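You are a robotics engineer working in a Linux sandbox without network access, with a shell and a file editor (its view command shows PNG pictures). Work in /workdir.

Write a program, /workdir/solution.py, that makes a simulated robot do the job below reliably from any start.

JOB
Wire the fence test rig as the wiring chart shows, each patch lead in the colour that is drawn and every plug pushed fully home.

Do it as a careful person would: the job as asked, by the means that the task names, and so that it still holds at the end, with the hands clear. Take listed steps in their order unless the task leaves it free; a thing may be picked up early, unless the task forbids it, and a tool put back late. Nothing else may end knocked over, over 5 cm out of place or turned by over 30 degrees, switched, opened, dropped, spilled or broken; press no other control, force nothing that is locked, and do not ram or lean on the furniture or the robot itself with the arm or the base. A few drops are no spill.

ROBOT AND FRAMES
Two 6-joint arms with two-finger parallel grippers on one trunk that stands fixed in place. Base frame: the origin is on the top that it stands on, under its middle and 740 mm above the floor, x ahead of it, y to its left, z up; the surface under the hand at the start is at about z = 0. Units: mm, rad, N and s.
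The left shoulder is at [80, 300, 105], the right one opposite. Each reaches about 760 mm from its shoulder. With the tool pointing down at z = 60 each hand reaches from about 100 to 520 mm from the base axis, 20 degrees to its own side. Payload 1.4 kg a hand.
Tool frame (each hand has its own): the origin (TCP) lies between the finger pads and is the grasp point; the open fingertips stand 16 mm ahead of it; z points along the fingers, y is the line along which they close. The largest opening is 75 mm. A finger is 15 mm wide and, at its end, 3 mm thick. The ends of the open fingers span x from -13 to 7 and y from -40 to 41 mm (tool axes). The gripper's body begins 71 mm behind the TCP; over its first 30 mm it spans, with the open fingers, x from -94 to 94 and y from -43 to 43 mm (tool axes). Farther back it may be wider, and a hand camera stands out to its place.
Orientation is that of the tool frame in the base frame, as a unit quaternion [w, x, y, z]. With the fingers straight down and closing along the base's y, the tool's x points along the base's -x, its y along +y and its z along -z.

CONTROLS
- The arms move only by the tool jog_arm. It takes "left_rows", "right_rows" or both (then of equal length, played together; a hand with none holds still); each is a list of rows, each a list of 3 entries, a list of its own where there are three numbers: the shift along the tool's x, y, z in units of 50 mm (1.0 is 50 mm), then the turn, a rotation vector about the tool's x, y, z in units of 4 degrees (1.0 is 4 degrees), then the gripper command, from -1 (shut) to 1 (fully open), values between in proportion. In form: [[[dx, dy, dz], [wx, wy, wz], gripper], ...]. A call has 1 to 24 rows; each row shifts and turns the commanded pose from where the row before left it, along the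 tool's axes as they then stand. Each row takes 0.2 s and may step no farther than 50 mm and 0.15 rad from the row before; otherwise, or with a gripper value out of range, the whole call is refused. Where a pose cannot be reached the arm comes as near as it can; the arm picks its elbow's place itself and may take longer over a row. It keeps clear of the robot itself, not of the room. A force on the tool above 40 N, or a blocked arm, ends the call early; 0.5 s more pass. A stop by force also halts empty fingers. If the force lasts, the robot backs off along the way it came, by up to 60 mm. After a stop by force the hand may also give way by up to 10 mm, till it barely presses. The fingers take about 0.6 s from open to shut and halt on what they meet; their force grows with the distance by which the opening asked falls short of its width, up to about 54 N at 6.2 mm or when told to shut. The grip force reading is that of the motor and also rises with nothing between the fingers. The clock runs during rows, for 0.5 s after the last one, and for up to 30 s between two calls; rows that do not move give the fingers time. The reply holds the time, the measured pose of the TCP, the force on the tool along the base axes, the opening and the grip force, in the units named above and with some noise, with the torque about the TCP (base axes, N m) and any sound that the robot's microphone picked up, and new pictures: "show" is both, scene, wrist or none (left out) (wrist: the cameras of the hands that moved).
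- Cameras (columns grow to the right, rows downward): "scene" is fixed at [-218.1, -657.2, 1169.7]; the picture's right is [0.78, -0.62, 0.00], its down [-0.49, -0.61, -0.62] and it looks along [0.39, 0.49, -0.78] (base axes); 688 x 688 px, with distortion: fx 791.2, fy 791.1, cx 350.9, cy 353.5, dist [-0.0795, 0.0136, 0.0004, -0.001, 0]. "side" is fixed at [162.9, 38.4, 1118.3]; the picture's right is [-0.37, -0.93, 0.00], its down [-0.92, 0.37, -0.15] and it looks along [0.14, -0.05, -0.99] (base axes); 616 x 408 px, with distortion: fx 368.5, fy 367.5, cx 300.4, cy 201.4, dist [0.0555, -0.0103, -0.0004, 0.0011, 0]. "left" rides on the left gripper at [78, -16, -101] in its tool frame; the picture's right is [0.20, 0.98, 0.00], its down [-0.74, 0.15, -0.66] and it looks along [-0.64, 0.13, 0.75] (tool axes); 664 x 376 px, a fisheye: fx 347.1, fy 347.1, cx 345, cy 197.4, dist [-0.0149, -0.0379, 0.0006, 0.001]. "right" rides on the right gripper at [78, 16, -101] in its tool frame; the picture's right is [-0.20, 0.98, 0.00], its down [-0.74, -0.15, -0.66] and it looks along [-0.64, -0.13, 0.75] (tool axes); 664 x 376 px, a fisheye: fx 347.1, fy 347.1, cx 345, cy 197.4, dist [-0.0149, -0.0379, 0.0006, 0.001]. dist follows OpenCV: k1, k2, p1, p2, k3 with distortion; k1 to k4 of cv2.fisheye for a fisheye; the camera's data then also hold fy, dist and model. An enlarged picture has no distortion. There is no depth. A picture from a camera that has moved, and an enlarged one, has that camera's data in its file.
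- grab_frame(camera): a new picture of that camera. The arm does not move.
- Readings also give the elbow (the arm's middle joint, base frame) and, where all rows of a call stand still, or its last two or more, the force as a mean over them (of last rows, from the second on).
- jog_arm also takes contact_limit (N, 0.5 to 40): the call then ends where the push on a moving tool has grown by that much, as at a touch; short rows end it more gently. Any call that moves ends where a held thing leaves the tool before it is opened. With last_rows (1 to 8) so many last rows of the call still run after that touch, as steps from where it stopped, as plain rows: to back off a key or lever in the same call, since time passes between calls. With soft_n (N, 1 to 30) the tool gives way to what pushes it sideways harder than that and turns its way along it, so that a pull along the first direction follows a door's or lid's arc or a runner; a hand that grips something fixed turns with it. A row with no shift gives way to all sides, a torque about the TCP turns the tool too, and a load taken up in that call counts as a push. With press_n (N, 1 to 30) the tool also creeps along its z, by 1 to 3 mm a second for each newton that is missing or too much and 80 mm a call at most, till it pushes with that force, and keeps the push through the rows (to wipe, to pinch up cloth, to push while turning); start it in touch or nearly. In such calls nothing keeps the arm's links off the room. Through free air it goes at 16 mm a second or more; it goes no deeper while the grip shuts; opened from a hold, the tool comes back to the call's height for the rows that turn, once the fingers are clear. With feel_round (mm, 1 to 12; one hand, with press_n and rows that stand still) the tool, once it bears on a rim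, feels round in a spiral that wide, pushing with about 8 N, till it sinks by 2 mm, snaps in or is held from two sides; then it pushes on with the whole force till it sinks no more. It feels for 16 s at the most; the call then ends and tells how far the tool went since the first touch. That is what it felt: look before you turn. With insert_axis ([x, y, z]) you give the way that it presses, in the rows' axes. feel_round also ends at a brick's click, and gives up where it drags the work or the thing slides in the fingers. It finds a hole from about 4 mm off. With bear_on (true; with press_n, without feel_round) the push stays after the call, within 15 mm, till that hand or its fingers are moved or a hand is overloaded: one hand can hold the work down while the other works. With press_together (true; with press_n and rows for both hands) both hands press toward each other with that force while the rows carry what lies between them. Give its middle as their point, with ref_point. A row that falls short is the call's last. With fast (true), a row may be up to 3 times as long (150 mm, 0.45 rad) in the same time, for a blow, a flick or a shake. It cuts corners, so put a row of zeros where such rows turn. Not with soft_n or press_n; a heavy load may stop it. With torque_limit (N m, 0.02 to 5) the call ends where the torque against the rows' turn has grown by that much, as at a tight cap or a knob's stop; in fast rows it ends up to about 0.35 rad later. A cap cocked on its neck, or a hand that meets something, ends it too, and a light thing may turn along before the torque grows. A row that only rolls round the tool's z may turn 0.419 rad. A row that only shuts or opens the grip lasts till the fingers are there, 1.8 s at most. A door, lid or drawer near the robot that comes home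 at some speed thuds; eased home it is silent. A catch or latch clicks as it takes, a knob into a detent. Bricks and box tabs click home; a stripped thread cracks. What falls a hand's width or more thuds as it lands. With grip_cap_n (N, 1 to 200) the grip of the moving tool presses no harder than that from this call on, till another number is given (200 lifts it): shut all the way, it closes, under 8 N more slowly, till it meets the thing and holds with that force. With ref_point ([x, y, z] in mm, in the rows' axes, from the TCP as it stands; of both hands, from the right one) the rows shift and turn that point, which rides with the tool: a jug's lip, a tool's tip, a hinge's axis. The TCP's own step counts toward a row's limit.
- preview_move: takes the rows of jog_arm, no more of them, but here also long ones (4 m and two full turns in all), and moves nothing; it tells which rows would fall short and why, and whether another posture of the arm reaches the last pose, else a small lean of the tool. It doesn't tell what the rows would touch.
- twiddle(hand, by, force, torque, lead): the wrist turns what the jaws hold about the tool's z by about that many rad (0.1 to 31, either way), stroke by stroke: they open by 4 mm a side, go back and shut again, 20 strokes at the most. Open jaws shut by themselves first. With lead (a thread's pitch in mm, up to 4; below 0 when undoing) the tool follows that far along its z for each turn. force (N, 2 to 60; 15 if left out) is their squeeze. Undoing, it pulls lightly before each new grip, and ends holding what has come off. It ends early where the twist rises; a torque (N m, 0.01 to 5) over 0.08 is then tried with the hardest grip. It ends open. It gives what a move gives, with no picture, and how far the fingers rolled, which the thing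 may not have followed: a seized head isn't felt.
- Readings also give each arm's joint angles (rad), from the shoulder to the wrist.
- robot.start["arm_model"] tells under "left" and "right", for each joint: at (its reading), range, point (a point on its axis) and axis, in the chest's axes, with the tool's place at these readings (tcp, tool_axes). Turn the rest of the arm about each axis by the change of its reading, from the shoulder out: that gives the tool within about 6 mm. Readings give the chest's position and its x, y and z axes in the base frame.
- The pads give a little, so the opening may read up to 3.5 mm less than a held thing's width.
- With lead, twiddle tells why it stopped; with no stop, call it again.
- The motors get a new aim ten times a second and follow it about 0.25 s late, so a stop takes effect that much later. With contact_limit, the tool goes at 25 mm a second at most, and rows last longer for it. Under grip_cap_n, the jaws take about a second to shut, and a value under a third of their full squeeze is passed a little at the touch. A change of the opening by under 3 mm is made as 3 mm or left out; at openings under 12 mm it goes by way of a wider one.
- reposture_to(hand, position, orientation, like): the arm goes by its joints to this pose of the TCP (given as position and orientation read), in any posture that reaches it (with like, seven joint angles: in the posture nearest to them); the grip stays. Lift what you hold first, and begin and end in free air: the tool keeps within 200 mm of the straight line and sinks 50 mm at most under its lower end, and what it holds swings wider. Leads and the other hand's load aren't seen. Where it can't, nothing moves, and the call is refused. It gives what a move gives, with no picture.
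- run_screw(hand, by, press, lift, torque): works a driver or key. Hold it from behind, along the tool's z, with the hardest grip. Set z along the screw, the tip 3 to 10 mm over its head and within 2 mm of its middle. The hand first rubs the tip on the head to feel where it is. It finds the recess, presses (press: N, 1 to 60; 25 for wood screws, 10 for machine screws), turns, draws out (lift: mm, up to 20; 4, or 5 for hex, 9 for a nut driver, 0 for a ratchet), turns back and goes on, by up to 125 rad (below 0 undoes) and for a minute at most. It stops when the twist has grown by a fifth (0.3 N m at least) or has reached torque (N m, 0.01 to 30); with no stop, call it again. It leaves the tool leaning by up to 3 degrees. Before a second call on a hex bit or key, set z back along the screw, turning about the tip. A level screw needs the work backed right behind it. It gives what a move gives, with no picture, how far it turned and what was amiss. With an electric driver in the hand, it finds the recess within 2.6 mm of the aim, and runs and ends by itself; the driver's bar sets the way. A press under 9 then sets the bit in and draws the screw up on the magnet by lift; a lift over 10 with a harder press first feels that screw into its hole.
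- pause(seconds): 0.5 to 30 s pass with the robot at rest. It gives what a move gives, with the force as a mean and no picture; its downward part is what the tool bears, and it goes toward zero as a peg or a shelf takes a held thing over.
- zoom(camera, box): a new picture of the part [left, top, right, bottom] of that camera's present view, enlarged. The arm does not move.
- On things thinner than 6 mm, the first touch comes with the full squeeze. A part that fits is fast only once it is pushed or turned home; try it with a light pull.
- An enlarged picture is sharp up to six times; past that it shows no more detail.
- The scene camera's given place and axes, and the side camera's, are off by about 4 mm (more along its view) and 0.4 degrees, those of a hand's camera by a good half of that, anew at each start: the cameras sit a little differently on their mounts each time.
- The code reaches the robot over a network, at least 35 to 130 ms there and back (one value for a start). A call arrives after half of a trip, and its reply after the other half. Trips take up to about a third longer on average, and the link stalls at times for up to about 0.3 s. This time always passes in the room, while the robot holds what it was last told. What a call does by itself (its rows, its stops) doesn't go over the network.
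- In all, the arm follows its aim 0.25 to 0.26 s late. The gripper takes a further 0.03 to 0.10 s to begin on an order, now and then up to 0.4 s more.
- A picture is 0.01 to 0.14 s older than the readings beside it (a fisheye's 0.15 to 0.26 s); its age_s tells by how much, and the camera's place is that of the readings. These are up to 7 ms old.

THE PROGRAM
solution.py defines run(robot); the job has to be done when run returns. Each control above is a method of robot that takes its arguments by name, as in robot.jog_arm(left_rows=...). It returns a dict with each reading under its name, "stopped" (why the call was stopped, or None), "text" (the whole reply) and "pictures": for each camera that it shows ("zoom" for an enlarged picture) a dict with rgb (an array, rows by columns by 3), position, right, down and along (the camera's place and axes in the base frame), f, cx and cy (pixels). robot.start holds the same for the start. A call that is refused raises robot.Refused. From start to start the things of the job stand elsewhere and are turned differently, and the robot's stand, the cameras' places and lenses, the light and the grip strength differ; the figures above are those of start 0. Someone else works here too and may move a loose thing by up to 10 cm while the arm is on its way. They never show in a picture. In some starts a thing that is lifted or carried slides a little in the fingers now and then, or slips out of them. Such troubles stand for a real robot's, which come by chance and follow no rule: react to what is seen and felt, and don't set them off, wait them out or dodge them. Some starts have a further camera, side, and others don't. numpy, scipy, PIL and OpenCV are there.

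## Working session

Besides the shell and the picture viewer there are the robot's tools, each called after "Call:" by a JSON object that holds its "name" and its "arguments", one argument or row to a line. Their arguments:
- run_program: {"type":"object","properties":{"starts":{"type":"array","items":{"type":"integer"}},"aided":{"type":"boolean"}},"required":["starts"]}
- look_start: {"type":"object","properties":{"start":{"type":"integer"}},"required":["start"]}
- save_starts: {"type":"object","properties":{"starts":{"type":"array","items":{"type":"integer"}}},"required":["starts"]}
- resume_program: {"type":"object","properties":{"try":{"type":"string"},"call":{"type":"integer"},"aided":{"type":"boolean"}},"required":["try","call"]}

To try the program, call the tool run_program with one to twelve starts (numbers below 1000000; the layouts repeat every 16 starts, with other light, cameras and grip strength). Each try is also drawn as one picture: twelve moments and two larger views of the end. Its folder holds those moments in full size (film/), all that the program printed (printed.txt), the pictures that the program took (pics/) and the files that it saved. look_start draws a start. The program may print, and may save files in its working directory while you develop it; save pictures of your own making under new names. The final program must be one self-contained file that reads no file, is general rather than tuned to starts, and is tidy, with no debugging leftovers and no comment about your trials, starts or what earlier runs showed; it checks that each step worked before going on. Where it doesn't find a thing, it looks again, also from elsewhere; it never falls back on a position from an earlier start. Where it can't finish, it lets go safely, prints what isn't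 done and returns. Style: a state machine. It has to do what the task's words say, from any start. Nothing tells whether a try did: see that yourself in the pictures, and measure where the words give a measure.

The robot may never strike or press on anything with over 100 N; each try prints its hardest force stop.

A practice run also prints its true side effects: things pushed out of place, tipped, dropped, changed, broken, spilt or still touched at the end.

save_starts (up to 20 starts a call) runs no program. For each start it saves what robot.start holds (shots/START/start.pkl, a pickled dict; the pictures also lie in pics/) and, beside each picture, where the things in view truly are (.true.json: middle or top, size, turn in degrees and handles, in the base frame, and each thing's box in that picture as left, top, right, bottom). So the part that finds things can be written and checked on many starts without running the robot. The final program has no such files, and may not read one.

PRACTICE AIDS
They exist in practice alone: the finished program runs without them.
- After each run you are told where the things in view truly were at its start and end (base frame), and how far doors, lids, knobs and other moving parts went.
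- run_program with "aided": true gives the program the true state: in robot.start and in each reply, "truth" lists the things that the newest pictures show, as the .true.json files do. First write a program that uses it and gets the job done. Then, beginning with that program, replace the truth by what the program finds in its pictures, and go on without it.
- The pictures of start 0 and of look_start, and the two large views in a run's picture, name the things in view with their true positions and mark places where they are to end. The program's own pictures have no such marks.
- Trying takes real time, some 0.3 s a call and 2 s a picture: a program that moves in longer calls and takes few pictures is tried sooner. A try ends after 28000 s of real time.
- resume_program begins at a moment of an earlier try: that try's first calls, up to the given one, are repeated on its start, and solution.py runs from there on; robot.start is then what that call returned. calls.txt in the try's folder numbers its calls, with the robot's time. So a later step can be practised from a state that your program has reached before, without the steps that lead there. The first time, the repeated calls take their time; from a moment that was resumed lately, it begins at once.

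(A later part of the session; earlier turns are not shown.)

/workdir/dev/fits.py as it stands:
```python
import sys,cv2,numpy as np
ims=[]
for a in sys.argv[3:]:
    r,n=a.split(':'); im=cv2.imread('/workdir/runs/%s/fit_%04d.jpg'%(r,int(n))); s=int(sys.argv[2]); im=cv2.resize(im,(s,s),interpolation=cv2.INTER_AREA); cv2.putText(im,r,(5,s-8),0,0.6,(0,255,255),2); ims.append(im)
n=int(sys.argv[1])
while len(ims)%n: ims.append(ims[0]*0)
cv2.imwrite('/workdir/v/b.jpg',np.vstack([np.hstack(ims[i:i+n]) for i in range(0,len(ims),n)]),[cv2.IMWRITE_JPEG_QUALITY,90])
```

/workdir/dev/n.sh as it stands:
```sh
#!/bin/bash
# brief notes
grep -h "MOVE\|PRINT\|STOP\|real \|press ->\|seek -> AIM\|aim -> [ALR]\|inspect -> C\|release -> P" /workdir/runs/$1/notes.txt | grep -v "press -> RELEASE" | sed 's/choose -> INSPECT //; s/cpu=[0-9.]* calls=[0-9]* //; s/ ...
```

View /workdir/v/c.jpg

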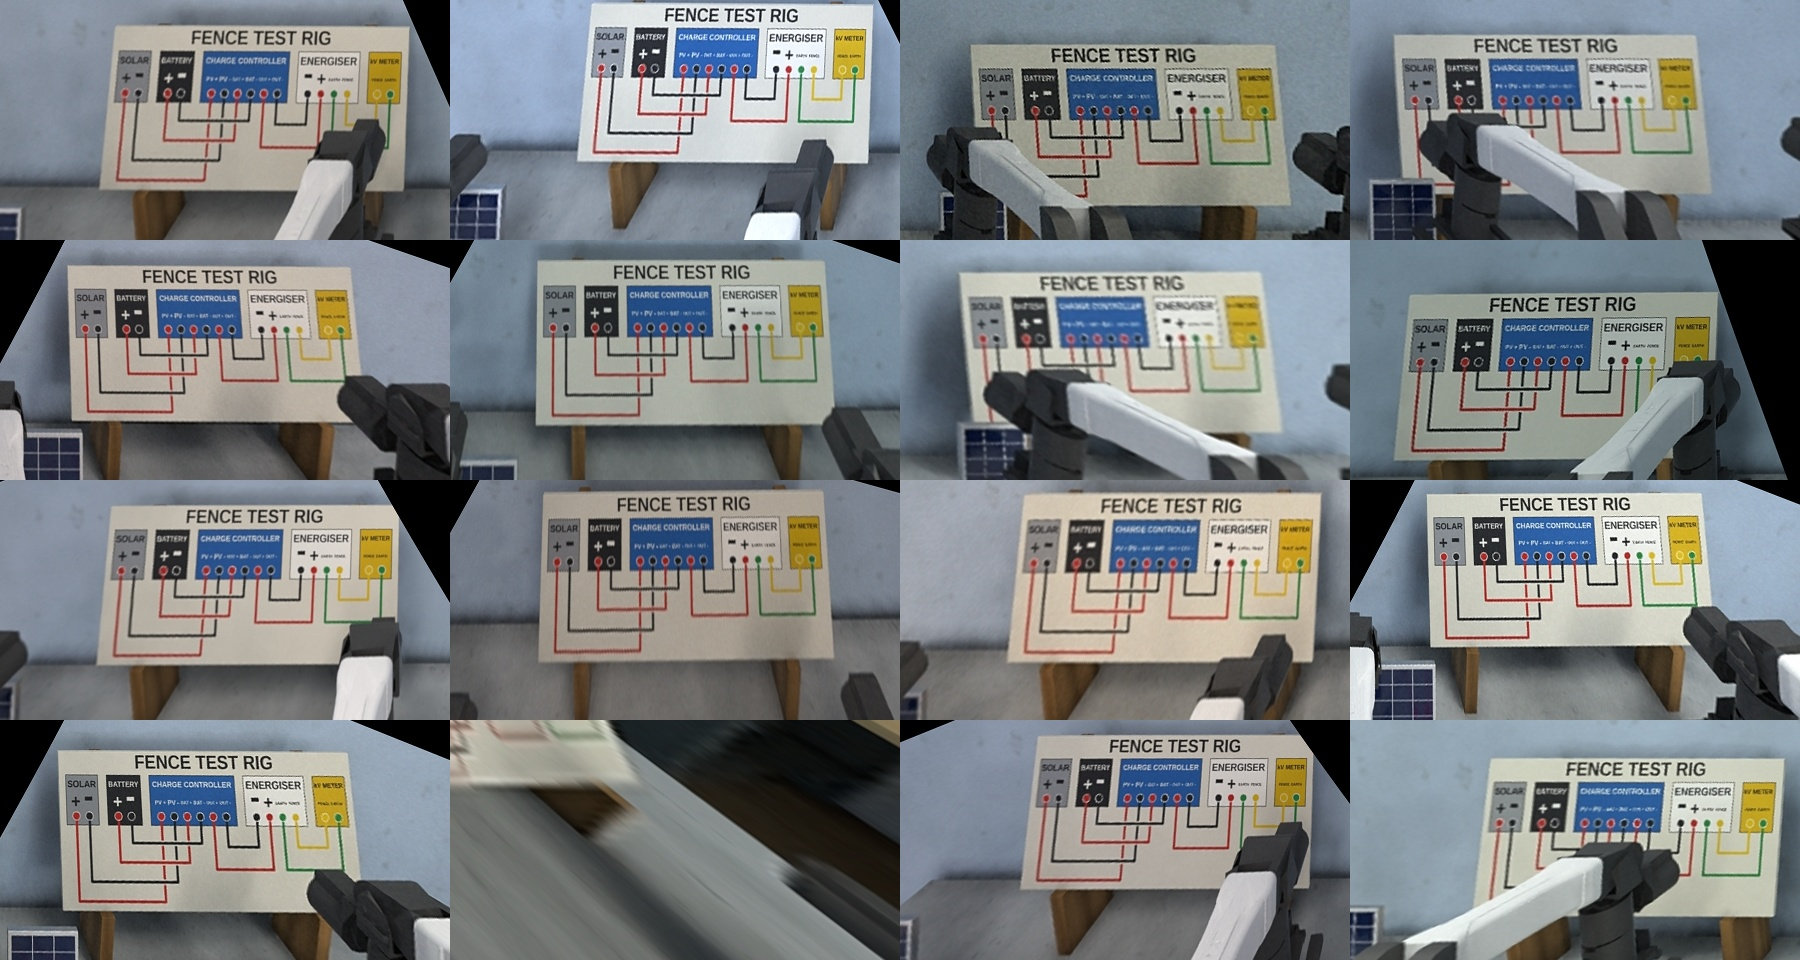

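Call:
{"name": "run_program", "arguments": {
  "starts": [50,54,56,42,43,44,45,46]
}}

```text
start 50: the program ran to its end; ended at 1698 s after 723 calls; force stops 0; side effects: none; picture: runs/024_start50/film.png
truly, at the start (base frame, mm): red patch lead middle [258.0, 108.0, 4.0]; red plug middle [326.0, 197.0, 7.0], turned -49.0 degrees; red plug middle [356.0, 156.0, 7.0], turned -52.0 degrees; black patch lead middle [273.0, 272.0, 3.0]; black plug middle [373.0, 319.0, 7.0], turned -78.0 degrees; black plug middle [383.0, 270.0, 7.0], turned -78.0 degrees; red patch lead middle [315.0, -26.0, 4.0]; red plug middle [419.0, 14.0, 7.0], turned -81.0 degrees; red plug middle [424.0, -37.0, 7.0], turned -84.0 degrees; black patch lead middle [315.0, 97.0, 3.0]; black plug middle [424.0, 119.0, 7.0], turned -92.0 degrees; black plug middle [422.0, 70.0, 7.0], turned -92.0 degrees; red patch lead middle [303.0, -372.0, 3.0]; red plug middle [390.0, -305.0, 7.0], turned -65.0 degrees; red plug middle [411.0, -350.0, 7.0], turned -65.0 degrees; black patch lead middle [277.0, -88.0, 4.0]
truly, at the end (base frame, mm): red patch lead middle [372.0, 150.0, 20.0]; red plug middle [464.0, 262.0, 35.0], turned -90.0 degrees; red plug middle [464.0, 40.0, 35.0], turned -90.0 degrees; black patch lead middle [372.0, 117.0, 20.0]; black plug middle [464.0, 228.0, 35.0], turned -90.0 degrees; black plug middle [464.0, 6.0, 35.0], turned -90.0 degrees; red patch lead middle [366.0, 62.0, 18.0]; red plug middle [464.0, 152.0, 35.0], turned -90.0 degrees; red plug middle [464.0, -28.0, 35.0], turned -90.0 degrees; black patch lead middle [366.0, 29.0, 17.0]; black plug middle [464.0, 118.0, 35.0], turned -90.0 degrees; black plug middle [464.0, -62.0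, 35.0], turned -90.0 degrees; red patch lead middle [361.0, -168.0, 22.0]; red plug middle [464.0, -96.0, 35.0], turned -90.0 degrees; red plug middle [464.0, -243.0, 35.0], turned -90.0 degrees; black patch lead middle [358.0, -171.0, 21.0]
[723] The rig is wired as the chart shows.

start 54: the program ran to its end; ended at 1478 s after 647 calls; force stops 0; side effects: none; picture: runs/024_start54/film.png
truly, at the start (base frame, mm): red patch lead middle [312.0, 269.0, 3.0]; red plug middle [423.0, 277.0, 7.0], turned -100.0 degrees; red plug middle [414.0, 228.0, 7.0], turned -100.0 degrees; black patch lead middle [318.0, 350.0, 3.0]; black plug middle [419.0, 395.0, 7.0], turned -79.0 degrees; black plug middle [428.0, 346.0, 7.0], turned -79.0 degrees; red patch lead middle [273.0, 16.0, 3.0]; red plug middle [380.0, 45.0, 7.0], turned -88.0 degrees; red plug middle [381.0, -5.0, 7.0], turned -88.0 degrees; black patch lead middle [233.0, 116.0, 3.0]; black plug middle [343.0, 129.0, 7.0], turned -96.0 degrees; black plug middle [337.0, 80.0, 7.0], turned -96.0 degrees; red patch lead middle [250.0, -258.0, 4.0]; red plug middle [360.0, -260.0, 8.0], turned -103.0 degrees; red plug middle [349.0, -309.0, 7.0], turned -104.0 degrees; black patch lead middle [303.0, -99.0, 3.0]
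truly, at the end (base frame, mm): red patch lead middle [373.0, 201.0, 18.0]; red plug middle [464.0, 312.0, 35.0], turned -90.0 degrees; red plug middle [464.0, 90.0, 35.0], turned -90.0 degrees; black patch lead middle [365.0, 78.0, 19.0]; black plug middle [464.0, 168.0, 35.0], turned -90.0 degrees; black plug middle [464.0, -12.0, 35.0], turned -90.0 degrees; red patch lead middle [361.0, -120.0, 21.0]; red plug middle [464.0, -46.0, 35.0], turned -90.0 degrees; red plug middle [464.0, -193.0, 35.0], turned -90.0 degrees; black patch lead middle [373.0, 167.0, 19.0]; black plug middle [464.0, 278.0, 35.0], turned -90.0 degrees; black plug middle [464.0, 56.0, 35.0], turned -90.0 degrees; red patch lead middle [366.0, 112.0, 18.0]; red plug middle [464.0, 202.0, 35.0], turned -90.0 degrees; red plug middle [464.0, 22.0, 35.0], turned -90.0 degrees; black patch lead middle [358.0, -120.0, 18.0]
[647] The rig is wired as the chart shows.

start 56: the program ran to its end; ended at 1655 s after 701 calls; force stops 0; side effects: none; picture: runs/024_start56/film.png
truly, at the start (base frame, mm): red patch lead middle [212.0, 242.0, 3.0]; red plug middle [323.0, 238.0, 7.0], turned -106.0 degrees; red plug middle [309.0, 190.0, 7.0], turned -106.0 degrees; black patch lead middle [323.0, 453.0, 3.0]; black plug middle [431.0, 433.0, 7.0], turned -113.0 degrees; black plug middle [411.0, 387.0, 7.0], turned -113.0 degrees; red patch lead middle [269.0, 98.0, 4.0]; red plug middle [381.0, 102.0, 7.0], turned -99.0 degrees; red plug middle [369.0, 64.0, 7.0], turned -96.0 degrees; black patch lead middle [309.0, 214.0, 6.0]; black plug middle [411.0, 244.0, 7.0], turned -82.0 degrees; black plug middle [419.0, 195.0, 7.0], turned -82.0 degrees; red patch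 lead middle [265.0, -213.0, 3.0]; red plug middle [373.0, -187.0, 7.0], turned -90.0 degrees; red plug middle [373.0, -237.0, 7.0], turned -90.0 degrees; black patch lead middle [258.0, 39.0, 4.0]
truly, at the end (base frame, mm): red patch lead middle [366.0, 162.0, 17.0]; red plug middle [464.0, 252.0, 35.0], turned -90.0 degrees; red plug middle [464.0, 72.0, 35.0], turned -90.0 degrees; black patch lead middle [372.0, 217.0, 20.0]; black plug middle [464.0, 328.0, 35.0], turned -90.0 degrees; black plug middle [464.0, 106.0, 35.0], turned -90.0 degrees; red patch lead middle [372.0, 251.0, 20.0]; red plug middle [464.0, 362.0, 35.0], turned -90.0 degrees; red plug middle [464.0, 140.0, 35.0], turned -90.0 degrees; black patch lead middle [366.0, 132.0, 20.0]; black plug middle [464.0, 218.0, 35.0], turned -90.0 degrees; black plug middle [464.0, 38.0, 35.0], turned -90.0 degrees; red patch lead middle [361.0, -67.0, 19.0]; red plug middle [464.0, 4.0, 35.0], turned -90.0 degrees; red plug middle [463.0, -143.0, 35.0], turned -90.0 degrees; black patch lead middle [373.0, -102.0, 45.0]
[701] The rig is wired as the chart shows.

start 42: the program ran to its end; ended at 1530 s after 689 calls; force stops 0; side effects: none; picture: runs/024_start42/film.png
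truly, at the start (base frame, mm): red patch lead middle [237.0, 319.0, 3.0]; red plug middle [347.0, 322.0, 7.0], turned -102.0 degrees; red plug middle [337.0, 273.0, 7.0], turned -102.0 degrees; black patch lead middle [390.0, 405.0, 3.0]; black plug middle [475.0, 475.0, 7.0], turned -64.0 degrees; black plug middle [497.0, 430.0, 7.0], turned -64.0 degrees; red patch lead middle [290.0, 109.0, 3.0]; red plug middle [399.0, 95.0, 7.0], turned -111.0 degrees; red plug middle [381.0, 48.0, 7.0], turned -111.0 degrees; black patch lead middle [319.0, 231.0, 3.0]; black plug middle [424.0, 265.0, 7.0], turned -85.0 degrees; black plug middle [428.0, 215.0, 7.0], turned -85.0 degrees; red patch lead middle [208.0, -140.0, 3.0]; red plug middle [317.0, -125.0, 7.0], turned -96.0 degrees; red plug middle [312.0, -175.0, 8.0], turned -96.0 degrees; black patch lead middle [285.0, -46.0, 3.0]
truly, at the end (base frame, mm): red patch lead middle [372.0, 251.0, 20.0]; red plug middle [464.0, 362.0, 35.0], turned -90.0 degrees; red plug middle [464.0, 140.0, 35.0], turned -90.0 degrees; black patch lead middle [365.0, 127.0, 19.0]; black plug middle [464.0, 218.0, 35.0], turned -90.0 degrees; black plug middle [464.0, 38.0, 35.0], turned -90.0 degrees; red patch lead middle [368.0, 162.0, 15.0]; red plug middle [464.0, 252.0, 35.0], turned -90.0 degrees; red plug middle [464.0, 72.0, 35.0], turned -90.0 degrees; black patch lead middle [372.0, 217.0, 20.0]; black plug middle [464.0, 328.0, 35.0], turned -89.0 degrees; black plug middle [464.0, 106.0, 35.0], turned -90.0 degrees; red patch lead middle [361.0, -70.0, 20.0]; red plug middle [464.0, 4.0, 35.0], turned -90.0 degrees; red plug middle [464.0, -143.0, 35.0], turned -90.0 degrees; black patch lead middle [358.0,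 -68.0, 17.0]
[689] The rig is wired as the chart shows.

start 43: the program ran to its end; ended at 1680 s after 699 calls; force stops 0; side effects: none; picture: runs/024_start43/film.png
truly, at the start (base frame, mm): red patch lead middle [249.0, 120.0, 6.0]; red plug middle [357.0, 144.0, 7.0], turned -87.0 degrees; red plug middle [354.0, 118.0, 7.0], turned -76.0 degrees; black patch lead middle [253.0, 185.0, 3.0]; black plug middle [342.0, 250.0, 7.0], turned -67.0 degrees; black plug middle [361.0, 204.0, 7.0], turned -68.0 degrees; red patch lead middle [301.0, -88.0, 3.0]; red plug middle [408.0, -60.0, 7.0], turned -89.0 degrees; red plug middle [409.0, -110.0, 7.0], turned -89.0 degrees; black patch lead middle [233.0, 52.0, 4.0]; black plug middle [341.0, 54.0, 7.0], turned -104.0 degrees; black plug middle [335.0, 4.0, 8.0], turned -101.0 degrees; red patch lead middle [308.0, -372.0, 3.0]; red plug middle [418.0, -367.0, 7.0], turned -99.0 degrees; red plug middle [409.0, -415.0, 7.0], turned -100.0 degrees; black patch lead middle [276.0, -163.0, 3.0]
truly, at the end (base frame, mm): red patch lead middle [372.0, 99.0, 22.0]; red plug middle [464.0, 212.0, 35.0], turned -90.0 degrees; red plug middle [464.0, -10.0, 35.0], turned -90.0 degrees; black patch lead middle [372.0, 66.0, 20.0]; black plug middle [464.0, 178.0, 35.0], turned -89.0 degrees; black plug middle [464.0, -44.0, 35.0], turned -90.0 degrees; red patch lead middle [362.0, -221.0, 17.0]; red plug middle [464.0, -146.0, 35.0], turned -90.0 degrees; red plug middle [464.0, -293.0, 35.0], turned -90.0 degrees; black patch lead middle [367.0, -17.0, 17.0]; black plug middle [464.0, 68.0, 35.0], turned -90.0 degrees; black plug middle [464.0, -112.0, 35.0], turned -90.0 degrees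; red patch lead middle [366.0, 12.0, 17.0]; red plug middle [464.0, 102.0, 35.0], turned -90.0 degrees; red plug middle [464.0, -78.0, 35.0], turned -90.0 degrees; black patch lead middle [358.0, -218.0, 19.0]
[699] The rig is wired as the chart shows.

start 44: the program ran to its end; ended at 1671 s after 713 calls; force stops 0; side effects: none; picture: runs/024_start44/film.png
truly, at the start (base frame, mm): red patch lead middle [255.0, 123.0, 5.0]; red plug middle [360.0, 91.0, 8.0], turned -120.0 degrees; red plug middle [338.0, 52.0, 8.0], turned -122.0 degrees; black patch lead middle [243.0, 103.0, 4.0]; black plug middle [312.0, 189.0, 8.0], turned -53.0 degrees; black plug middle [343.0, 149.0, 8.0], turned -51.0 degrees; red patch lead middle [270.0, -85.0, 3.0]; red plug middle [380.0, -91.0, 7.0], turned -106.0 degrees; red plug middle [366.0, -139.0, 7.0], turned -106.0 degrees; black patch lead middle [301.0, -1.0, 3.0]; black plug middle [410.0, 14.0, 7.0], turned -95.0 degrees; black plug middle [406.0, -36.0, 7.0], turned -95.0 degrees; red patch lead middle [290.0, -416.0, 3.0]; red plug middle [396.0, -385.0, 7.0], turned -87.0 degrees; red plug middle [398.0, -435.0, 7.0], turned -87.0 degrees; black patch lead middle [310.0, -210.0, 3.0]
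truly, at the end (base frame, mm): red patch lead middle [366.0, -37.0, 18.0]; red plug middle [464.0, 52.0, 35.0], turned -90.0 degrees; red plug middle [464.0, -128.0, 35.0], turned -90.0 degrees; black patch lead middle [372.0, 16.0, 23.0]; black plug middle [464.0, -94.0, 35.0], turned 90.0 degrees; black plug middle [464.0, 128.0, 35.0], turned 90.0 degrees; red patch lead middle [372.0, 51.0, 21.0]; red plug middle [464.0, 162.0, 35.0], turned -90.0 degrees; red plug middle [464.0, -60.0, 35.0], turned -90.0 degrees; black patch lead middle [366.0, -72.0, 18.0]; black plug middle [464.0, 18.0, 35.0], turned -90.0 degrees; black plug middle [464.0, -162.0, 35.0], turned -90.0 degrees; red patch lead middle [362.0, -270.0, 17.0]; red plug middle [464.0, -196.0, 35.0], turned -90.0 degrees; red plug middle [464.0, -343.0, 35.0], turned -90.0 degrees; black patch lead middle [358.0, -271.0, 19.0]
[713] The rig is wired as the chart shows.

start 45: the program ran to its end; ended at 2925 s after 1264 calls; force stops 0; side effects: none; picture: runs/024_start45/film.png
truly, at the start (base frame, mm): red patch lead middle [135.0, 83.0, 3.0]; red plug middle [245.0, 94.0, 8.0], turned -98.0 degrees; red plug middle [238.0, 39.0, 7.0], turned -101.0 degrees; black patch lead middle [189.0, 196.0, 3.0]; black plug middle [265.0, 275.0, 7.0], turned -57.0 degrees; black plug middle [292.0, 233.0, 7.0], turned -57.0 degrees; red patch lead middle [204.0, -44.0, 3.0]; red plug middle [314.0, -32.0, 7.0], turned -97.0 degrees; red plug middle [307.0, -82.0, 7.0], turned -97.0 degrees; black patch lead middle [255.0, 79.0, 3.0]; black plug middle [365.0, 69.0, 7.0], turned -108.0 degrees; black plug middle [349.0, 21.0, 7.0], turned -109.0 degrees; red patch lead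 middle [251.0, -332.0, 4.0]; red plug middle [360.0, -350.0, 7.0], turned -112.0 degrees; red plug middle [342.0, -396.0, 7.0], turned -112.0 degrees; black patch lead middle [222.0, -171.0, 3.0]
truly, at the end (base frame, mm): red patch lead middle [322.0, 101.0, 22.0]; red plug middle [414.0, 212.0, 35.0], turned -90.0 degrees; red plug middle [414.0, -10.0, 35.0], turned -90.0 degrees; black patch lead middle [322.0, 67.0, 21.0]; black plug middle [414.0, 178.0, 35.0], turned -90.0 degrees; black plug middle [414.0, -44.0, 35.0], turned -90.0 degrees; red patch lead middle [316.0, 12.0, 17.0]; red plug middle [414.0, 102.0, 35.0], turned -90.0 degrees; red plug middle [414.0, -78.0, 35.0], turned -90.0 degrees; black patch lead middle [349.0, -273.0, 33.0]; black plug middle [414.0, -180.0, 35.0], turned -89.0 degrees; black plug middle [414.0, -259.0, 35.0], turned -90.0 degrees; red patch lead middle [312.0, -219.0, 22.0]; red plug middle [414.0, -293.0, 35.0], turned 89.0 degrees; red plug middle [414.0, -146.0, 35.0], turned 90.0 degrees; black patch lead middle [315.0, -21.0, 19.0]
[378] Could not make out a red plug
[1264] The rig is wired as the chart shows.

start 46: the program ran to its end; ended at 1440 s after 626 calls; force stops 0; side effects: none; picture: runs/024_start46/film.png
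truly, at the start (base frame, mm): red patch lead middle [215.0, 280.0, 3.0]; red plug middle [317.0, 322.0, 7.0], turned -81.0 degrees; red plug middle [325.0, 273.0, 7.0], turned -81.0 degrees; black patch lead middle [225.0, 409.0, 3.0]; black plug middle [332.0, 434.0, 7.0], turned -90.0 degrees; black plug middle [332.0, 384.0, 7.0], turned -90.0 degrees; red patch lead middle [254.0, 121.0, 3.0]; red plug middle [371.0, 118.0, 7.0], turned -104.0 degrees; red plug middle [345.0, 70.0, 7.0], turned -101.0 degrees; black patch lead middle [245.0, 144.0, 6.0]; black plug middle [337.0, 209.0, 7.0], turned -69.0 degrees; black plug middle [352.0, 161.0, 8.0], turned -68.0 degrees; red patch lead middle [269.0, -243.0, 3.0]; red plug middle [366.0, -189.0, 7.0], turned -74.0 degrees; red plug middle [380.0, -237.0, 7.0], turned -74.0 degrees; black patch lead middle [202.0, -1.0, 3.0]
truly, at the end (base frame, mm): red patch lead middle [322.0, 250.0, 21.0]; red plug middle [414.0, 362.0, 35.0], turned -90.0 degrees; red plug middle [414.0, 140.0, 35.0], turned -90.0 degrees; black patch lead middle [315.0, 128.0, 19.0]; black plug middle [414.0, 218.0, 35.0], turned -90.0 degrees; black plug middle [414.0, 38.0, 35.0], turned -90.0 degrees; red patch lead middle [316.0, 161.0, 17.0]; red plug middle [414.0, 252.0, 35.0], turned -90.0 degrees; red plug middle [414.0, 72.0, 35.0], turned -90.0 degrees; black patch lead middle [322.0, 217.0, 20.0]; black plug middle [414.0, 328.0, 35.0], turned -90.0 degrees; black plug middle [414.0, 106.0, 35.0], turned -90.0 degrees; red patch lead middle [311.0, -68.0, 20.0]; red plug middle [414.0, 4.0, 35.0], turned -90.0 degrees; red plug middle [414.0, -143.0, 35.0], turned -90.0 degrees; black patch lead middle [308.0, -68.0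, 18.0]
[626] The rig is wired as the chart shows.
```

```bash
cd /workdir; cp -r src src_v24; cat dev/fin.py; for s in 50 54 56 42 43 44 46; do echo == $s; bash dev/n.sh 024_start$s | grep -v "MOVE" ; bash dev/n.sh 024_start$s | grep -c MOVE; done; bash dev/n.sh 024_start45
```

```text
"""fin.py RUN... : last 8 zoom pictures of each try"""
import sys,glob,cv2,numpy as np
rows=[]
for run in sys.argv[1:]:
    fs=sorted(glob.glob('/workdir/runs/%s/pics/*zoom*.png'%run),key=lambda f:int(f.split('/')[-1].split('_')[0]))[-8:]
    ims=[cv2.resize(cv2.imread(f)[::-1,::-1],(230,230),interpolation=cv2.INTER_AREA) for f in fs]
    r=np.hstack(ims); cv2.putText(r,run,(3,222),0,0.5,(0,255,255),1); rows.append(r)
cv2.imwrite('/workdir/v/b.jpg',np.vstack(rows),[cv2.IMWRITE_JPEG_QUALITY,90])
== 50
[723] PRINT The rig is wired as the chart shows.
[723] real 2754 s, cpu 304 s, 380 MB
25
== 54
[106] seek -> AIM t=247 tip [-11.9  -1.9  -5.5]
[393] seek -> AIM t=927 tip [-11.7   0.2  -2.7]
[647] PRINT The rig is wired as the chart shows.
[647] real 2487 s, cpu 239 s, 381 MB
24
== 56
[701] PRINT The rig is wired as the chart shows.
[701] real 2903 s, cpu 302 s, 386 MB
26
== 42
[568] press -> AIM t=1288 
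[576] seek -> AIM t=1304 tip [-10.9  -0.7  -0.5]
[585] press -> AIM t=1323 
[689] PRINT The rig is wired as the chart shows.
[689] real 2581 s, cpu 242 s, 373 MB
25
== 43
[586] inspect -> CHOOSE t=1434 
[644] aim -> AIM t=1574 tip [-12.7   3.1   4.4]
[699] PRINT The rig is wired as the chart shows.
[699] real 2915 s, cpu 327 s, 396 MB
27
== 44
[713] PRINT The rig is wired as the chart shows.
[713] real 2850 s, cpu 280 s, 402 MB
26
== 46
[626] PRINT The rig is wired as the chart shows.
[626] real 2564 s, cpu 227 s, 369 MB
24
[63] t=130 MOVE 1: left red end 0 u=121 hd=-9 -> None RELAY u=-165 d=-70 hd=-1 tilt 0.7 False
[86] t=198 MOVE 2: right black end 0 u=145 hd=-21 -> None RELAY u=795 d=-110 hd=-1 tilt 0.7 False
[109] t=274 MOVE 3: right red end 1 u=292 hd=-8 -> BAT + 
[132] t=323 MOVE 4: left red end 0 u=211 hd=27 -> BATTERY + 
[156] t=379 MOVE 5: left black end 1 u=-20 hd=34 -> None RELAY u=68 d=120 hd=-24 tilt 0.7 False
[176] t=430 MOVE 6: right black end 1 u=400 hd=3 -> None RELAY u=357 d=124 hd=22 tilt 0.7 False
[197] t=485 MOVE 7: right black end 0 u=291 hd=38 -> BATTERY - 
[221] t=536 MOVE 8: right black end 1 u=361 hd=-62 -> BAT - 
[246] t=589 MOVE 9: left black end 1 u=64 hd=-9 -> None RELAY u=68 d=120 hd=-24 tilt 0.7 False
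[264] t=641 MOVE 10: left black end 1 u=64 hd=-25 -> None RELAY u=68 d=120 hd=-24 tilt 0.7 False
[281] t=688 MOVE 11: right yellow end 0 u=450 hd=8 -> None RELAY u=304 d=190 hd=-52 tilt 0.3 False
[348] t=859 MOVE 12: right green end 0 u=695 hd=6 -> ENERGISER EARTH 
[374] t=916 MOVE 13: right red end 0 u=550 hd=14 -> None RELAY u=415 d=110 hd=-1 tilt 0.0 False
[378] PRINT Could not make out a red plug
[382] t=943 MOVE 14: right red end 0 u=583 hd=-16 -> None RELAY u=415 d=110 hd=-1 tilt 0.0 False
[403] t=998 MOVE 15: right red end 1 u=473 hd=3 -> None RELAY u=816 d=210 hd=-52 tilt 0.7 False
[425] t=1056 MOVE 16: right green end 1 u=646 hd=-79 -> METER EARTH 
[437] aim -> AIM t=1084 tip [-9.3 -0.4  5.2]
[452] t=1113 MOVE 17: right black end 0 u=794 hd=-15 -> None RELAY u=432 d=110 hd=-1 tilt 0.3 False
[474] t=1172 MOVE 18: right black end 1 u=464 hd=7 -> ENERGISER - 
[495] t=1215 MOVE 19: right black end 0 u=402 hd=22 -> OUT - 
[519] t=1269 MOVE 20: right red end 1 u=820 hd=-48 -> None RELAY u=845 d=-90 hd=-1 tilt 0.7 False
[540] t=1326 MOVE 21: right yellow end 0 u=301 hd=-17 -> None RELAY u=713 d=144 hd=22 tilt 0.7 False
[565] t=1391 MOVE 22: right yellow end 0 u=714 hd=12 -> ENERGISER FENCE 
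[588] t=1440 MOVE 23: right yellow end 1 u=763 hd=-61 -> METER FENCE 
[614] t=1493 MOVE 24: left black end 0 u=-9 hd=-7 -> None RELAY u=22 d=100 hd=-24 tilt 0.7 False
[633] t=1540 MOVE 25: left black end 1 u=86 hd=-38 -> PV - 
[658] t=1588 MOVE 26: left black end 0 u=27 hd=60 -> SOLAR - 
[681] t=1633 MOVE 27: left red end 0 u=-181 hd=-1 -> None RELAY u=-12 d=100 hd=-24 tilt 0.7 False
[702] t=1692 MOVE 28: left red end 1 u=-15 hd=-20 -> None RELAY u=34 d=120 hd=-24 tilt 0.7 False
[720] t=1734 MOVE 29: left red end 1 u=31 hd=-16 -> None RELAY u=34 d=120 hd=-24 tilt 0.7 False
[737] t=1776 MOVE 30: left red end 1 u=31 hd=-15 -> None RELAY u=34 d=120 hd=-24 tilt 0.7 False
[754] t=1819 MOVE 31: right red end 0 u=782 hd=14 -> None RELAY u=358 d=124 hd=-24 tilt 0.7 False
[777] t=1884 MOVE 32: right red end 0 u=362 hd=-23 -> None RELAY u=755 d=130 hd=-1 tilt 0.7 False
[803] t=1948 MOVE 33: right red end 0 u=755 hd=-15 -> None RELAY u=358 d=124 hd=-24 tilt 0.7 False
[826] t=2008 MOVE 34: right red end 0 u=358 hd=-23 -> OUT + 
[851] t=2056 MOVE 35: right red end 1 u=389 hd=-14 -> None shift u=505 d=127 hd=-30 tilt 0.3 False
[869] t=2088 MOVE 36: right red end 1 u=516 hd=-52 -> ENERGISER + 
[873] inspect -> CHOOSE t=2096 
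[873] t=2096 MOVE 37: left red end 0 u=-48 hd=-6 -> None RELAY u=-12 d=100 hd=-24 tilt 0.7 False
[892] t=2149 MOVE 38: left red end 0 u=-17 hd=-37 -> None RELAY u=-12 d=100 hd=-24 tilt 0.7 False
[910] t=2194 MOVE 39: left red end 1 u=73 hd=-46 -> PV + 
[935] t=2244 MOVE 40: left red end 0 u=-5 hd=58 -> SOLAR + 
[1037] t=2457 MOVE 41: right red end 1 u=518 hd=-52 -> ENERGISER + 
[1041] inspect -> CHOOSE t=2466 
[1109] t=2612 MOVE 42: right red end 1 u=513 hd=-51 -> ENERGISER + 
[1113] inspect -> CHOOSE t=2621 
[1194] choose -> TUG t=2778 MOVE 43: left red end 1 u=514 hd=-51 -> None TUG u=443 d=202 hd=-51 tilt 0.7 False
[1208] t=2809 MOVE 44: right red end 1 u=481 hd=-60 -> ENERGISER + 
[1213] PRINT crossed
[1221] aim -> AIM t=2844 tip [-5.5 -0.1 -6.5]
[1230] press -> AIM t=2867 
[1234] aim -> AIM t=2871 tip [-11.8   2.1   1. ]
[1264] PRINT The rig is wired as the chart shows.
[1264] real 4661 s, cpu 495 s, 396 MB
```

```bash
cd /workdir; python dev/fin.py 024_start50 024_start54 024_start56 024_start42 024_start43 024_start44 024_start45 024_start46
```

```text
(no output)
```

View /workdir/v/b.jpg

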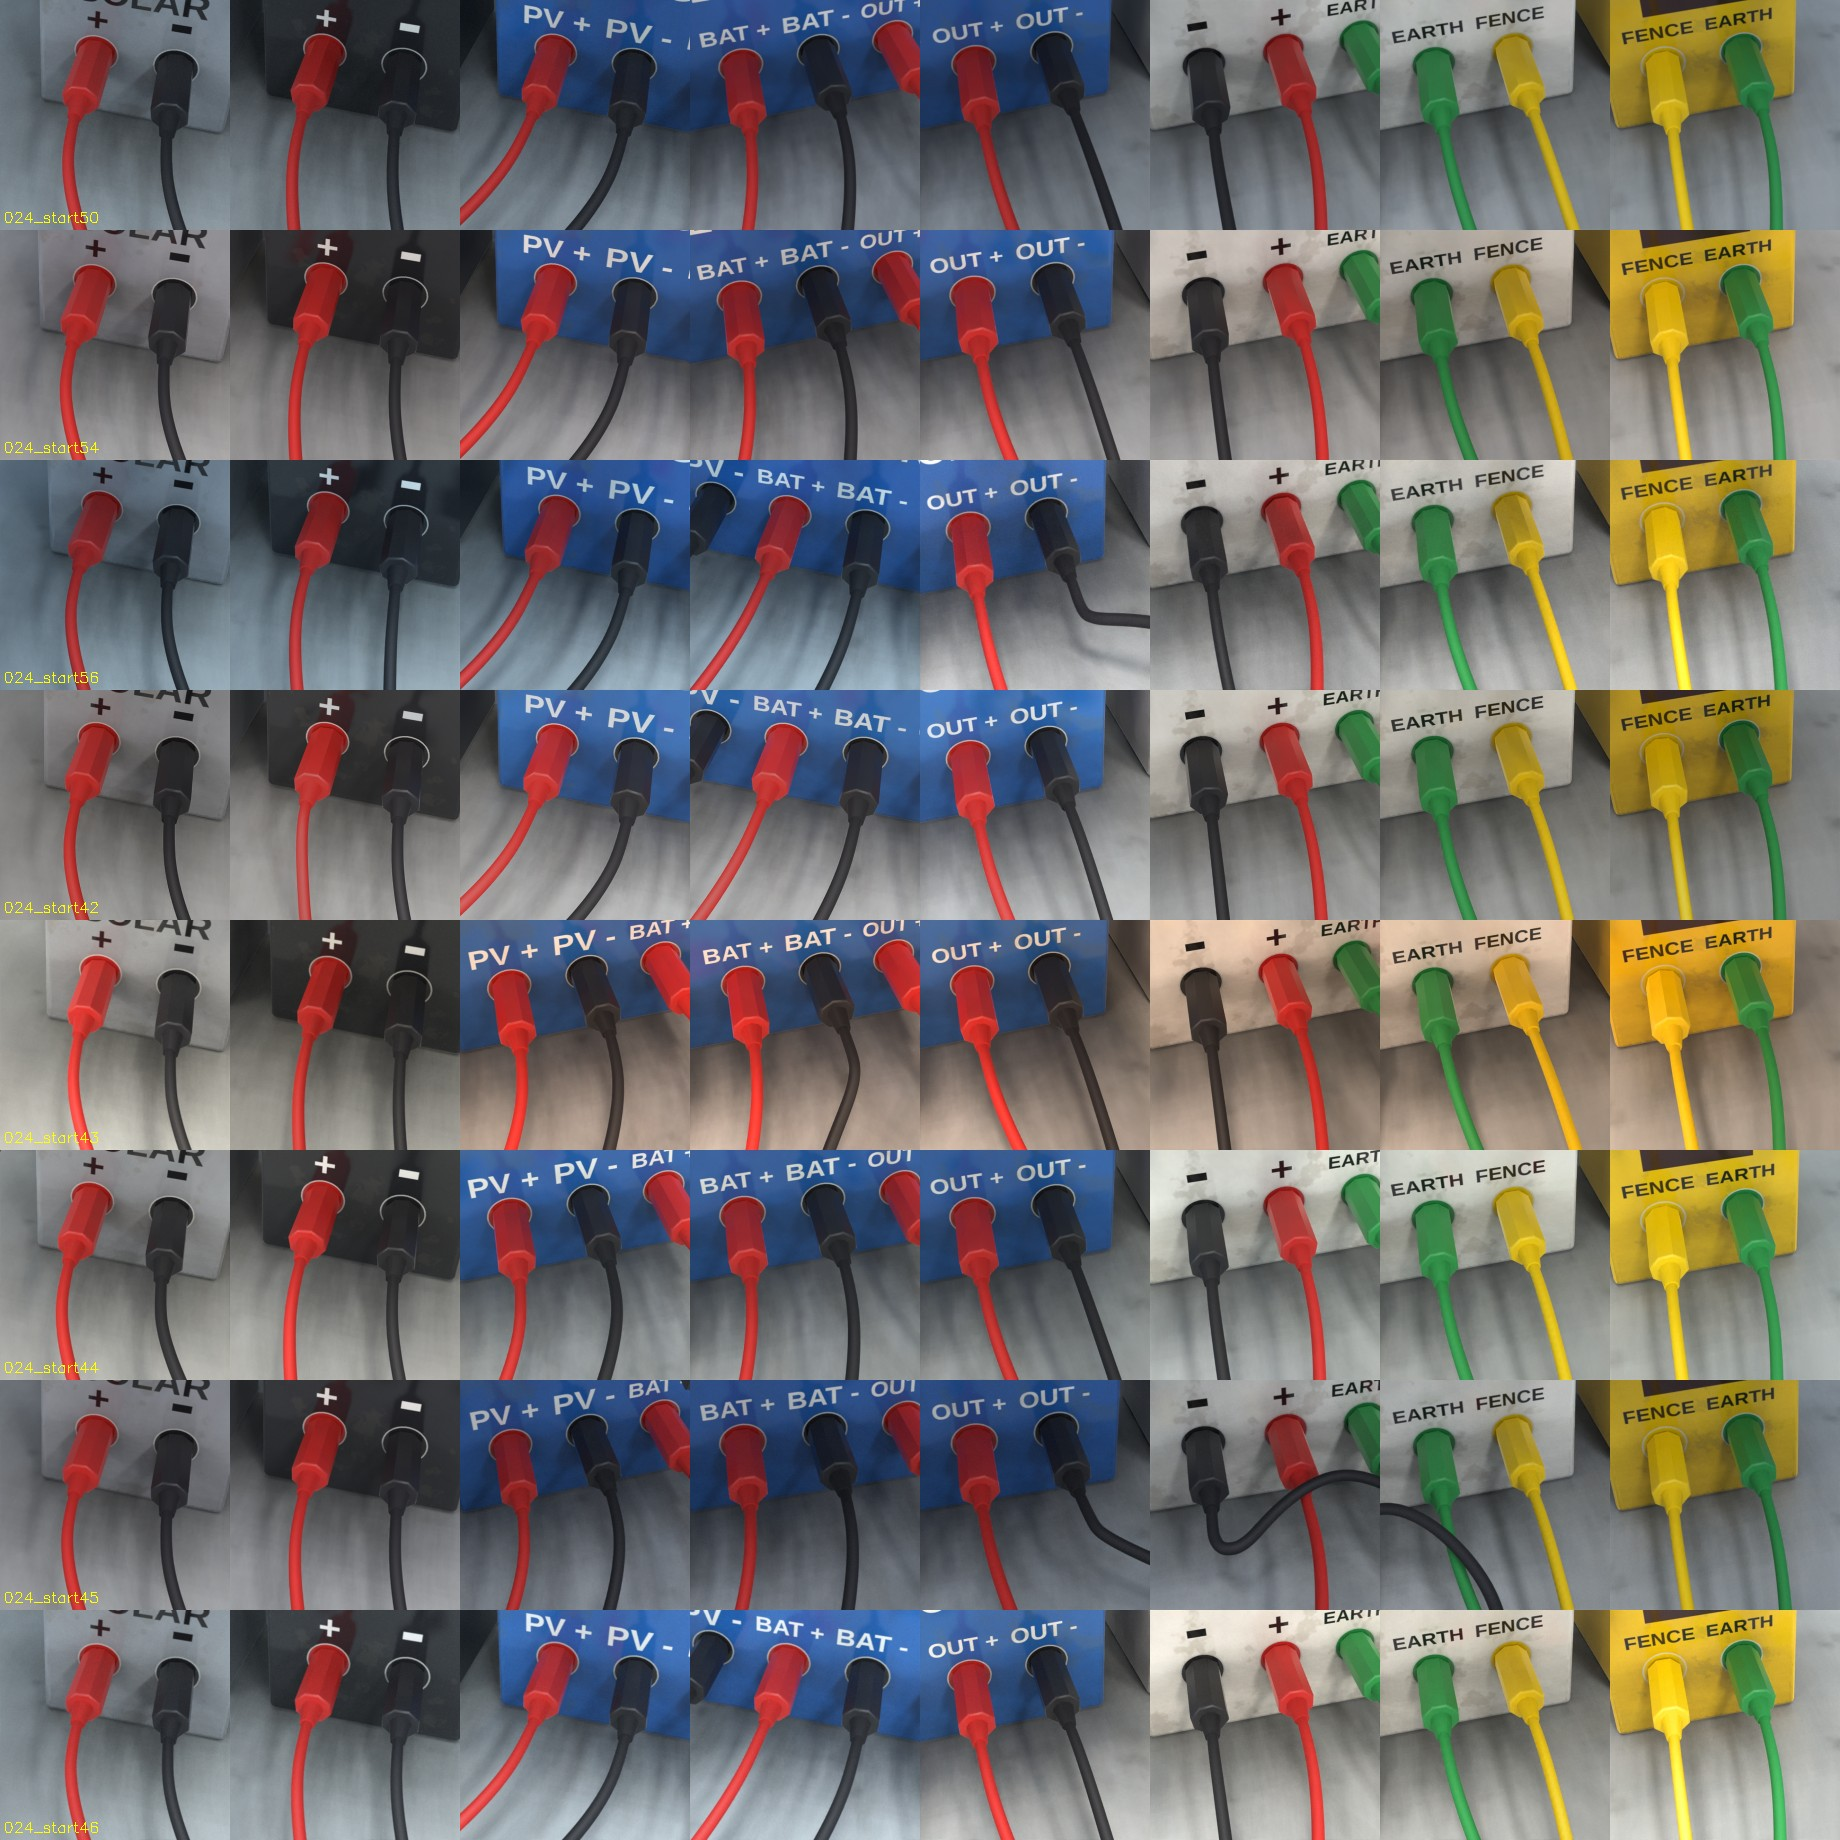

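```bash
cd /workdir; cat dev/tops.py; ls runs/024_start45 | grep top | tr '\n' ' '; python dev/tops.py 024_start45 150 480
```

```text
import sys,glob,cv2,numpy as np
run=sys.argv[1]; a,b=int(sys.argv[2]),int(sys.argv[3]); x0,x1=(int(sys.argv[4]),int(sys.argv[5])) if len(sys.argv)>4 else (0,1408)
r0,r1=(int(sys.argv[6]),int(sys.argv[7])) if len(sys.argv)>6 else (180,672)
sc=float(sys.argv[8]) if len(sys.argv)>8 else 0.64
fs=[f for f in sorted(glob.glob('/workdir/runs/%s/top_*.jpg'%run)) if f[-8:-4].isdigit() and a<=int(f[-8:-4])<=b]
ims=[]
for f in fs:
    im=cv2.imread(f); t=im[5:28,:190].copy(); im=im[r0:r1,x0:x1].copy(); im[:23,:190]=t; ims.append(cv2.resize(im,None,fx=sc,fy=sc,interpolation=cv2.INTER_AREA))
n=max(1,int(1810//((x1-x0)*sc)))
while len(ims)%n: ims.append(ims[0]*0)
cv2.imwrite('/workdir/v/a.jpg',np.vstack([np.hstack(ims[i:i+n]) for i in range(0,len(ims),n)]),[cv2.IMWRITE_JPEG_QUALITY,90]); print(len(fs))
top_0063.jpg top_0086.jpg top_0109.jpg top_0132.jpg top_0156.jpg top_0176.jpg top_0197.jpg top_0221.jpg top_0246.jpg top_0264.jpg top_0281.jpg top_0304.jpg top_0311.jpg top_0348.jpg top_0374.jpg top_0382.jpg top_0403.jpg top_0425.jpg top_0452.jpg top_0474.jpg top_0495.jpg top_0519.jpg top_0540.jpg top_0565.jpg top_0588.jpg top_0614.jpg top_0633.jpg top_0658.jpg top_0681.jpg top_0702.jpg top_0720.jpg top_0737.jpg top_0754.jpg top_0777.jpg top_0803.jpg top_0826.jpg top_0851.jpg top_0869.jpg top_0873.jpg top_0892.jpg top_0910.jpg top_0935.jpg top_0958.jpg top_0982.jpg top_1037.jpg top_1041.jpg top_1060.jpg top_1109.jpg top_1113.jpg top_1130.jpg top_1194.jpg top_1208.jpg top_1245.jpg top_1263.jpg 16
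```

View /workdir/v/a.jpg

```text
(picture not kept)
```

```bash
cd /workdir; python dev/tops.py 024_start45 675 1263 100 1300 200 660 0.5
```

```text
26
```

View /workdir/v/a.jpg

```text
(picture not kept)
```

```bash
cd /workdir; grep -n "^\[87[0-3]\]\|^\[10\(3[89]\|4[01]\)\]\|^\[111[0-3]\]\|^\[12[0-3].\]" runs/024_start45/notes.txt | cut -c1-190; python dev/fits.py 3 500 024_start45:873 024_start45:1041 024_start45:1113 024_start45:1213 024_start45:1221 024_start45:378
```

```text
618:[872]   settle err [ 0.2 -0.1  1. ] fric [3.2 7.2 8.4 5.7 5.7 6.3]
619:[873]   fit 0.72 red [ 298.6 -303.8    9.8] moved [-3.2  0.2  2.9] [12.9 -2.1  0.5] in hand [  7.7  -0.  -34.9]
620:[873]   WIDE
621:[873]   fit 0.86 red [ 296.4 -299.9   11.9] moved [-7.5  0.8  5. ] [  1.2 -22.3 177.7] in hand [  3.3   0.6 -32.8]
622:[873] inspect -> CHOOSE t=2096 cpu=5.9 calls=4 
623:[873] choose -> INSPECT t=2096 cpu=2.4 calls=0 MOVE 37: left red end 0 u=-48 hd=-6 -> None RELAY u=-12 d=100 hd=-24 tilt 0.7 False
702:[1040]   settle err [-0.2  1.2 -0.7] fric [2.6 7.4 9.1 6.1 5.8 2.4]
703:[1041]   fit 0.72 red [ 299.2 -304.6    9.3] moved [-2.1  3.1  2.4] [12.1 -1.1  0.9] in hand [  9.9   2.3 -33.7]
704:[1041]   WIDE
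705:[1041]   fit 0.89 red [ 296.6 -300.    11.5] moved [-7.4  3.9  4.6] [  1.1 -21.6 178.1] in hand [  4.7   3.1 -31.5]
706:[1041] inspect -> CHOOSE t=2466 cpu=6.3 calls=4 
707:[1041] choose -> SURVEY t=2466 cpu=1.6 calls=0 
712:[1112]   settle err [ 1.2  0.4 -0.4] fric [3.2 7.  8.6 7.1 7.2 4.9]
713:[1113]   fit 0.78 red [ 297.5 -302.3   10.5] moved [-3.  -1.7  3.6] [13.3 -0.5 -1. ] in hand [  7.7  -2.8 -32.8]
714:[1113]   WIDE
715:[1113]   fit 0.87 red [ 297.5 -302.1   10.6] moved [-3.1 -1.6  3.7] [  0.1 -22.6 177.4] in hand [  7.5  -2.7 -32.7]
716:[1113] inspect -> CHOOSE t=2621 cpu=6.6 calls=4 
717:[1113] choose -> SURVEY t=2621 cpu=1.4 calls=0 
725:[1200]   slide err [22.8 -0.5  0. ] [-1.1 -2.9  2.8] tipz 12.3
726:[1201]   grip 17.0 17.1 0.0
727:[1202]   slide err [25.3  1.2 -0.3] [-0.7 -3.4  3.8] tipz 38.9
728:[1202] tug -> SURVEY t=2795 cpu=0.3 calls=8 
729:[1208] survey -> CHOOSE t=2809 cpu=2.5 calls=6 
730:[1208] choose -> INSPECT t=2809 cpu=0.3 calls=0 MOVE 44: right red end 1 u=481 hd=-60 -> ENERGISER + 
731:[1212]   settle err [-0.3 -0.7  0.5] fric [3.1 7.2 8.9 7.5 6.4 6. ]
732:[1213]   fit 0.70 red [ 272.  -274.1   11.1] moved [ 3.2 -1.4  4.2] [10.7  1.9 -0.3] in hand [ 13.4  -0.6 -33.2]
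733:[1213]   WIDE
734:[1213]   fit 0.79 red [ 271.7 -273.    12.3] moved [ 2.  -1.1  5.4] [10.3 -1.2  0.1] in hand [ 12.3  -0.4 -31.9]
735:[1213] PRINT crossed
736:[1213] inspect -> GRASP t=2821 cpu=6.5 calls=5 
737:[1214]   slide err [0.4 0.3 0.2] [ 0.1 -0.   0.1] tipz 27.9
738:[1215]   slide err [3.8 1.6 1.2] [ 0.3 -0.8  0.1] tipz 10.0
739:[1216]   grip 0.0 13.3 51.4
740:[1217]   slide err [1.7 0.2 0.8] [ 0.2 -0.2 -0.2] tipz 11.5
741:[1217] grasp -> AIM t=2832 cpu=0.1 calls=4 
742:[1220]   settle err [-1.5 -0.3 -2.1] fric [1.7 7.9 8.8 7.6 4.9 4.2]
743:[1221]   fit 0.73 red [ 378.  -297.1   30.1] moved [ 4.7 -0.4 -2.7] [-18.3   6.3   0.6] in hand [ 15.2  -0.4 -17.3]
744:[1221]   fit 0.89 red [ 379.6 -296.8   30.4] moved [ 6.3 -0.  -2.3] [-19.1   1.9   2.4] in hand [ 16.7  -0.  -16.9]
745:[1221]   ring [0.  0.8 0.5]
746:[1221] aim -> AIM t=2844 cpu=6.8 calls=4 tip [-5.5 -0.1 -6.5]
747:[1222]   slide err [ 0.5 -0.5  0.9] [-0.3 -0.2 -0.1] tipz 37.1
748:[1224]   settle err [-0.3 -1.   0.6] fric [ 1.7  9.  11.9  9.2  4.2  4.9]
749:[1225]   fit 0.87 red [ 374.4 -296.6   36.5] moved [-0.4  0.1  0.3] [-0.3 -0.8  0.2] in hand [ 16.4   0.2 -16.6]
750:[1225]   ring [0.  1.3 0.4]
751:[1225] aim -> SEEK t=2853 cpu=0.5 calls=4 tip [-10.6  -1.4   1.5]
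752:[1228]   push (10.0, 10.0, 2) [ 5.2  1.4 -0.7] [-15.4, -0.69, 1.65]
753:[1228] seek -> PRESS t=2862 cpu=0.1 calls=3 tip [ 5.2  1.4 -0.7]
754:[1229]   push (12.0, np.float64(28.0), 4) [ 3.9  3.4 -9.7] None
755:[1230]   push (5.0, 0.0, 2) [-11.9   2.9  -2.7] None
756:[1230] press -> AIM t=2867 cpu=0.0 calls=2 
757:[1231]   slide err [0.5 1.7 1.7] [ 0.2 -0.2  0.4] tipz 37.7
758:[1233]   settle err [-0.4  1.  -1.8] fric [2.7 4.9 9.8 8.3 6.1 4.5]
759:[1234]   fit 0.88 red [ 373.3 -293.8   34.4] moved [-1.3 -0.1  0.9] [ 2.3 -3.9 -2.1] in hand [ 15.1   0.3 -15.7]
760:[1234]   ring [0.  0.3 0.3]
761:[1234] aim -> AIM t=2871 cpu=0.5 calls=4 tip [-11.8   2.1   1. ]
762:[1235]   slide err [-0.9  0.9  0.5] [ 0.2 -0.2 -0. ] tipz 36.3
763:[1237]   settle err [-0.3  0.9 -1.4] fric [ 1.6  5.6 11.7 10.3  3.6  2.7]
764:[1238]   fit 0.86 red [ 374.6 -295.3   34. ] moved [-0.1 -0.   0.1] [-0.4 -0.1 -0.2] in hand [ 15.    0.3 -15.6]
765:[1238]   ring [0.  0.7 0.5]
766:[1238] aim -> SEEK t=2877 cpu=0.5 calls=4 tip [-10.4   0.2  -1.3]
```

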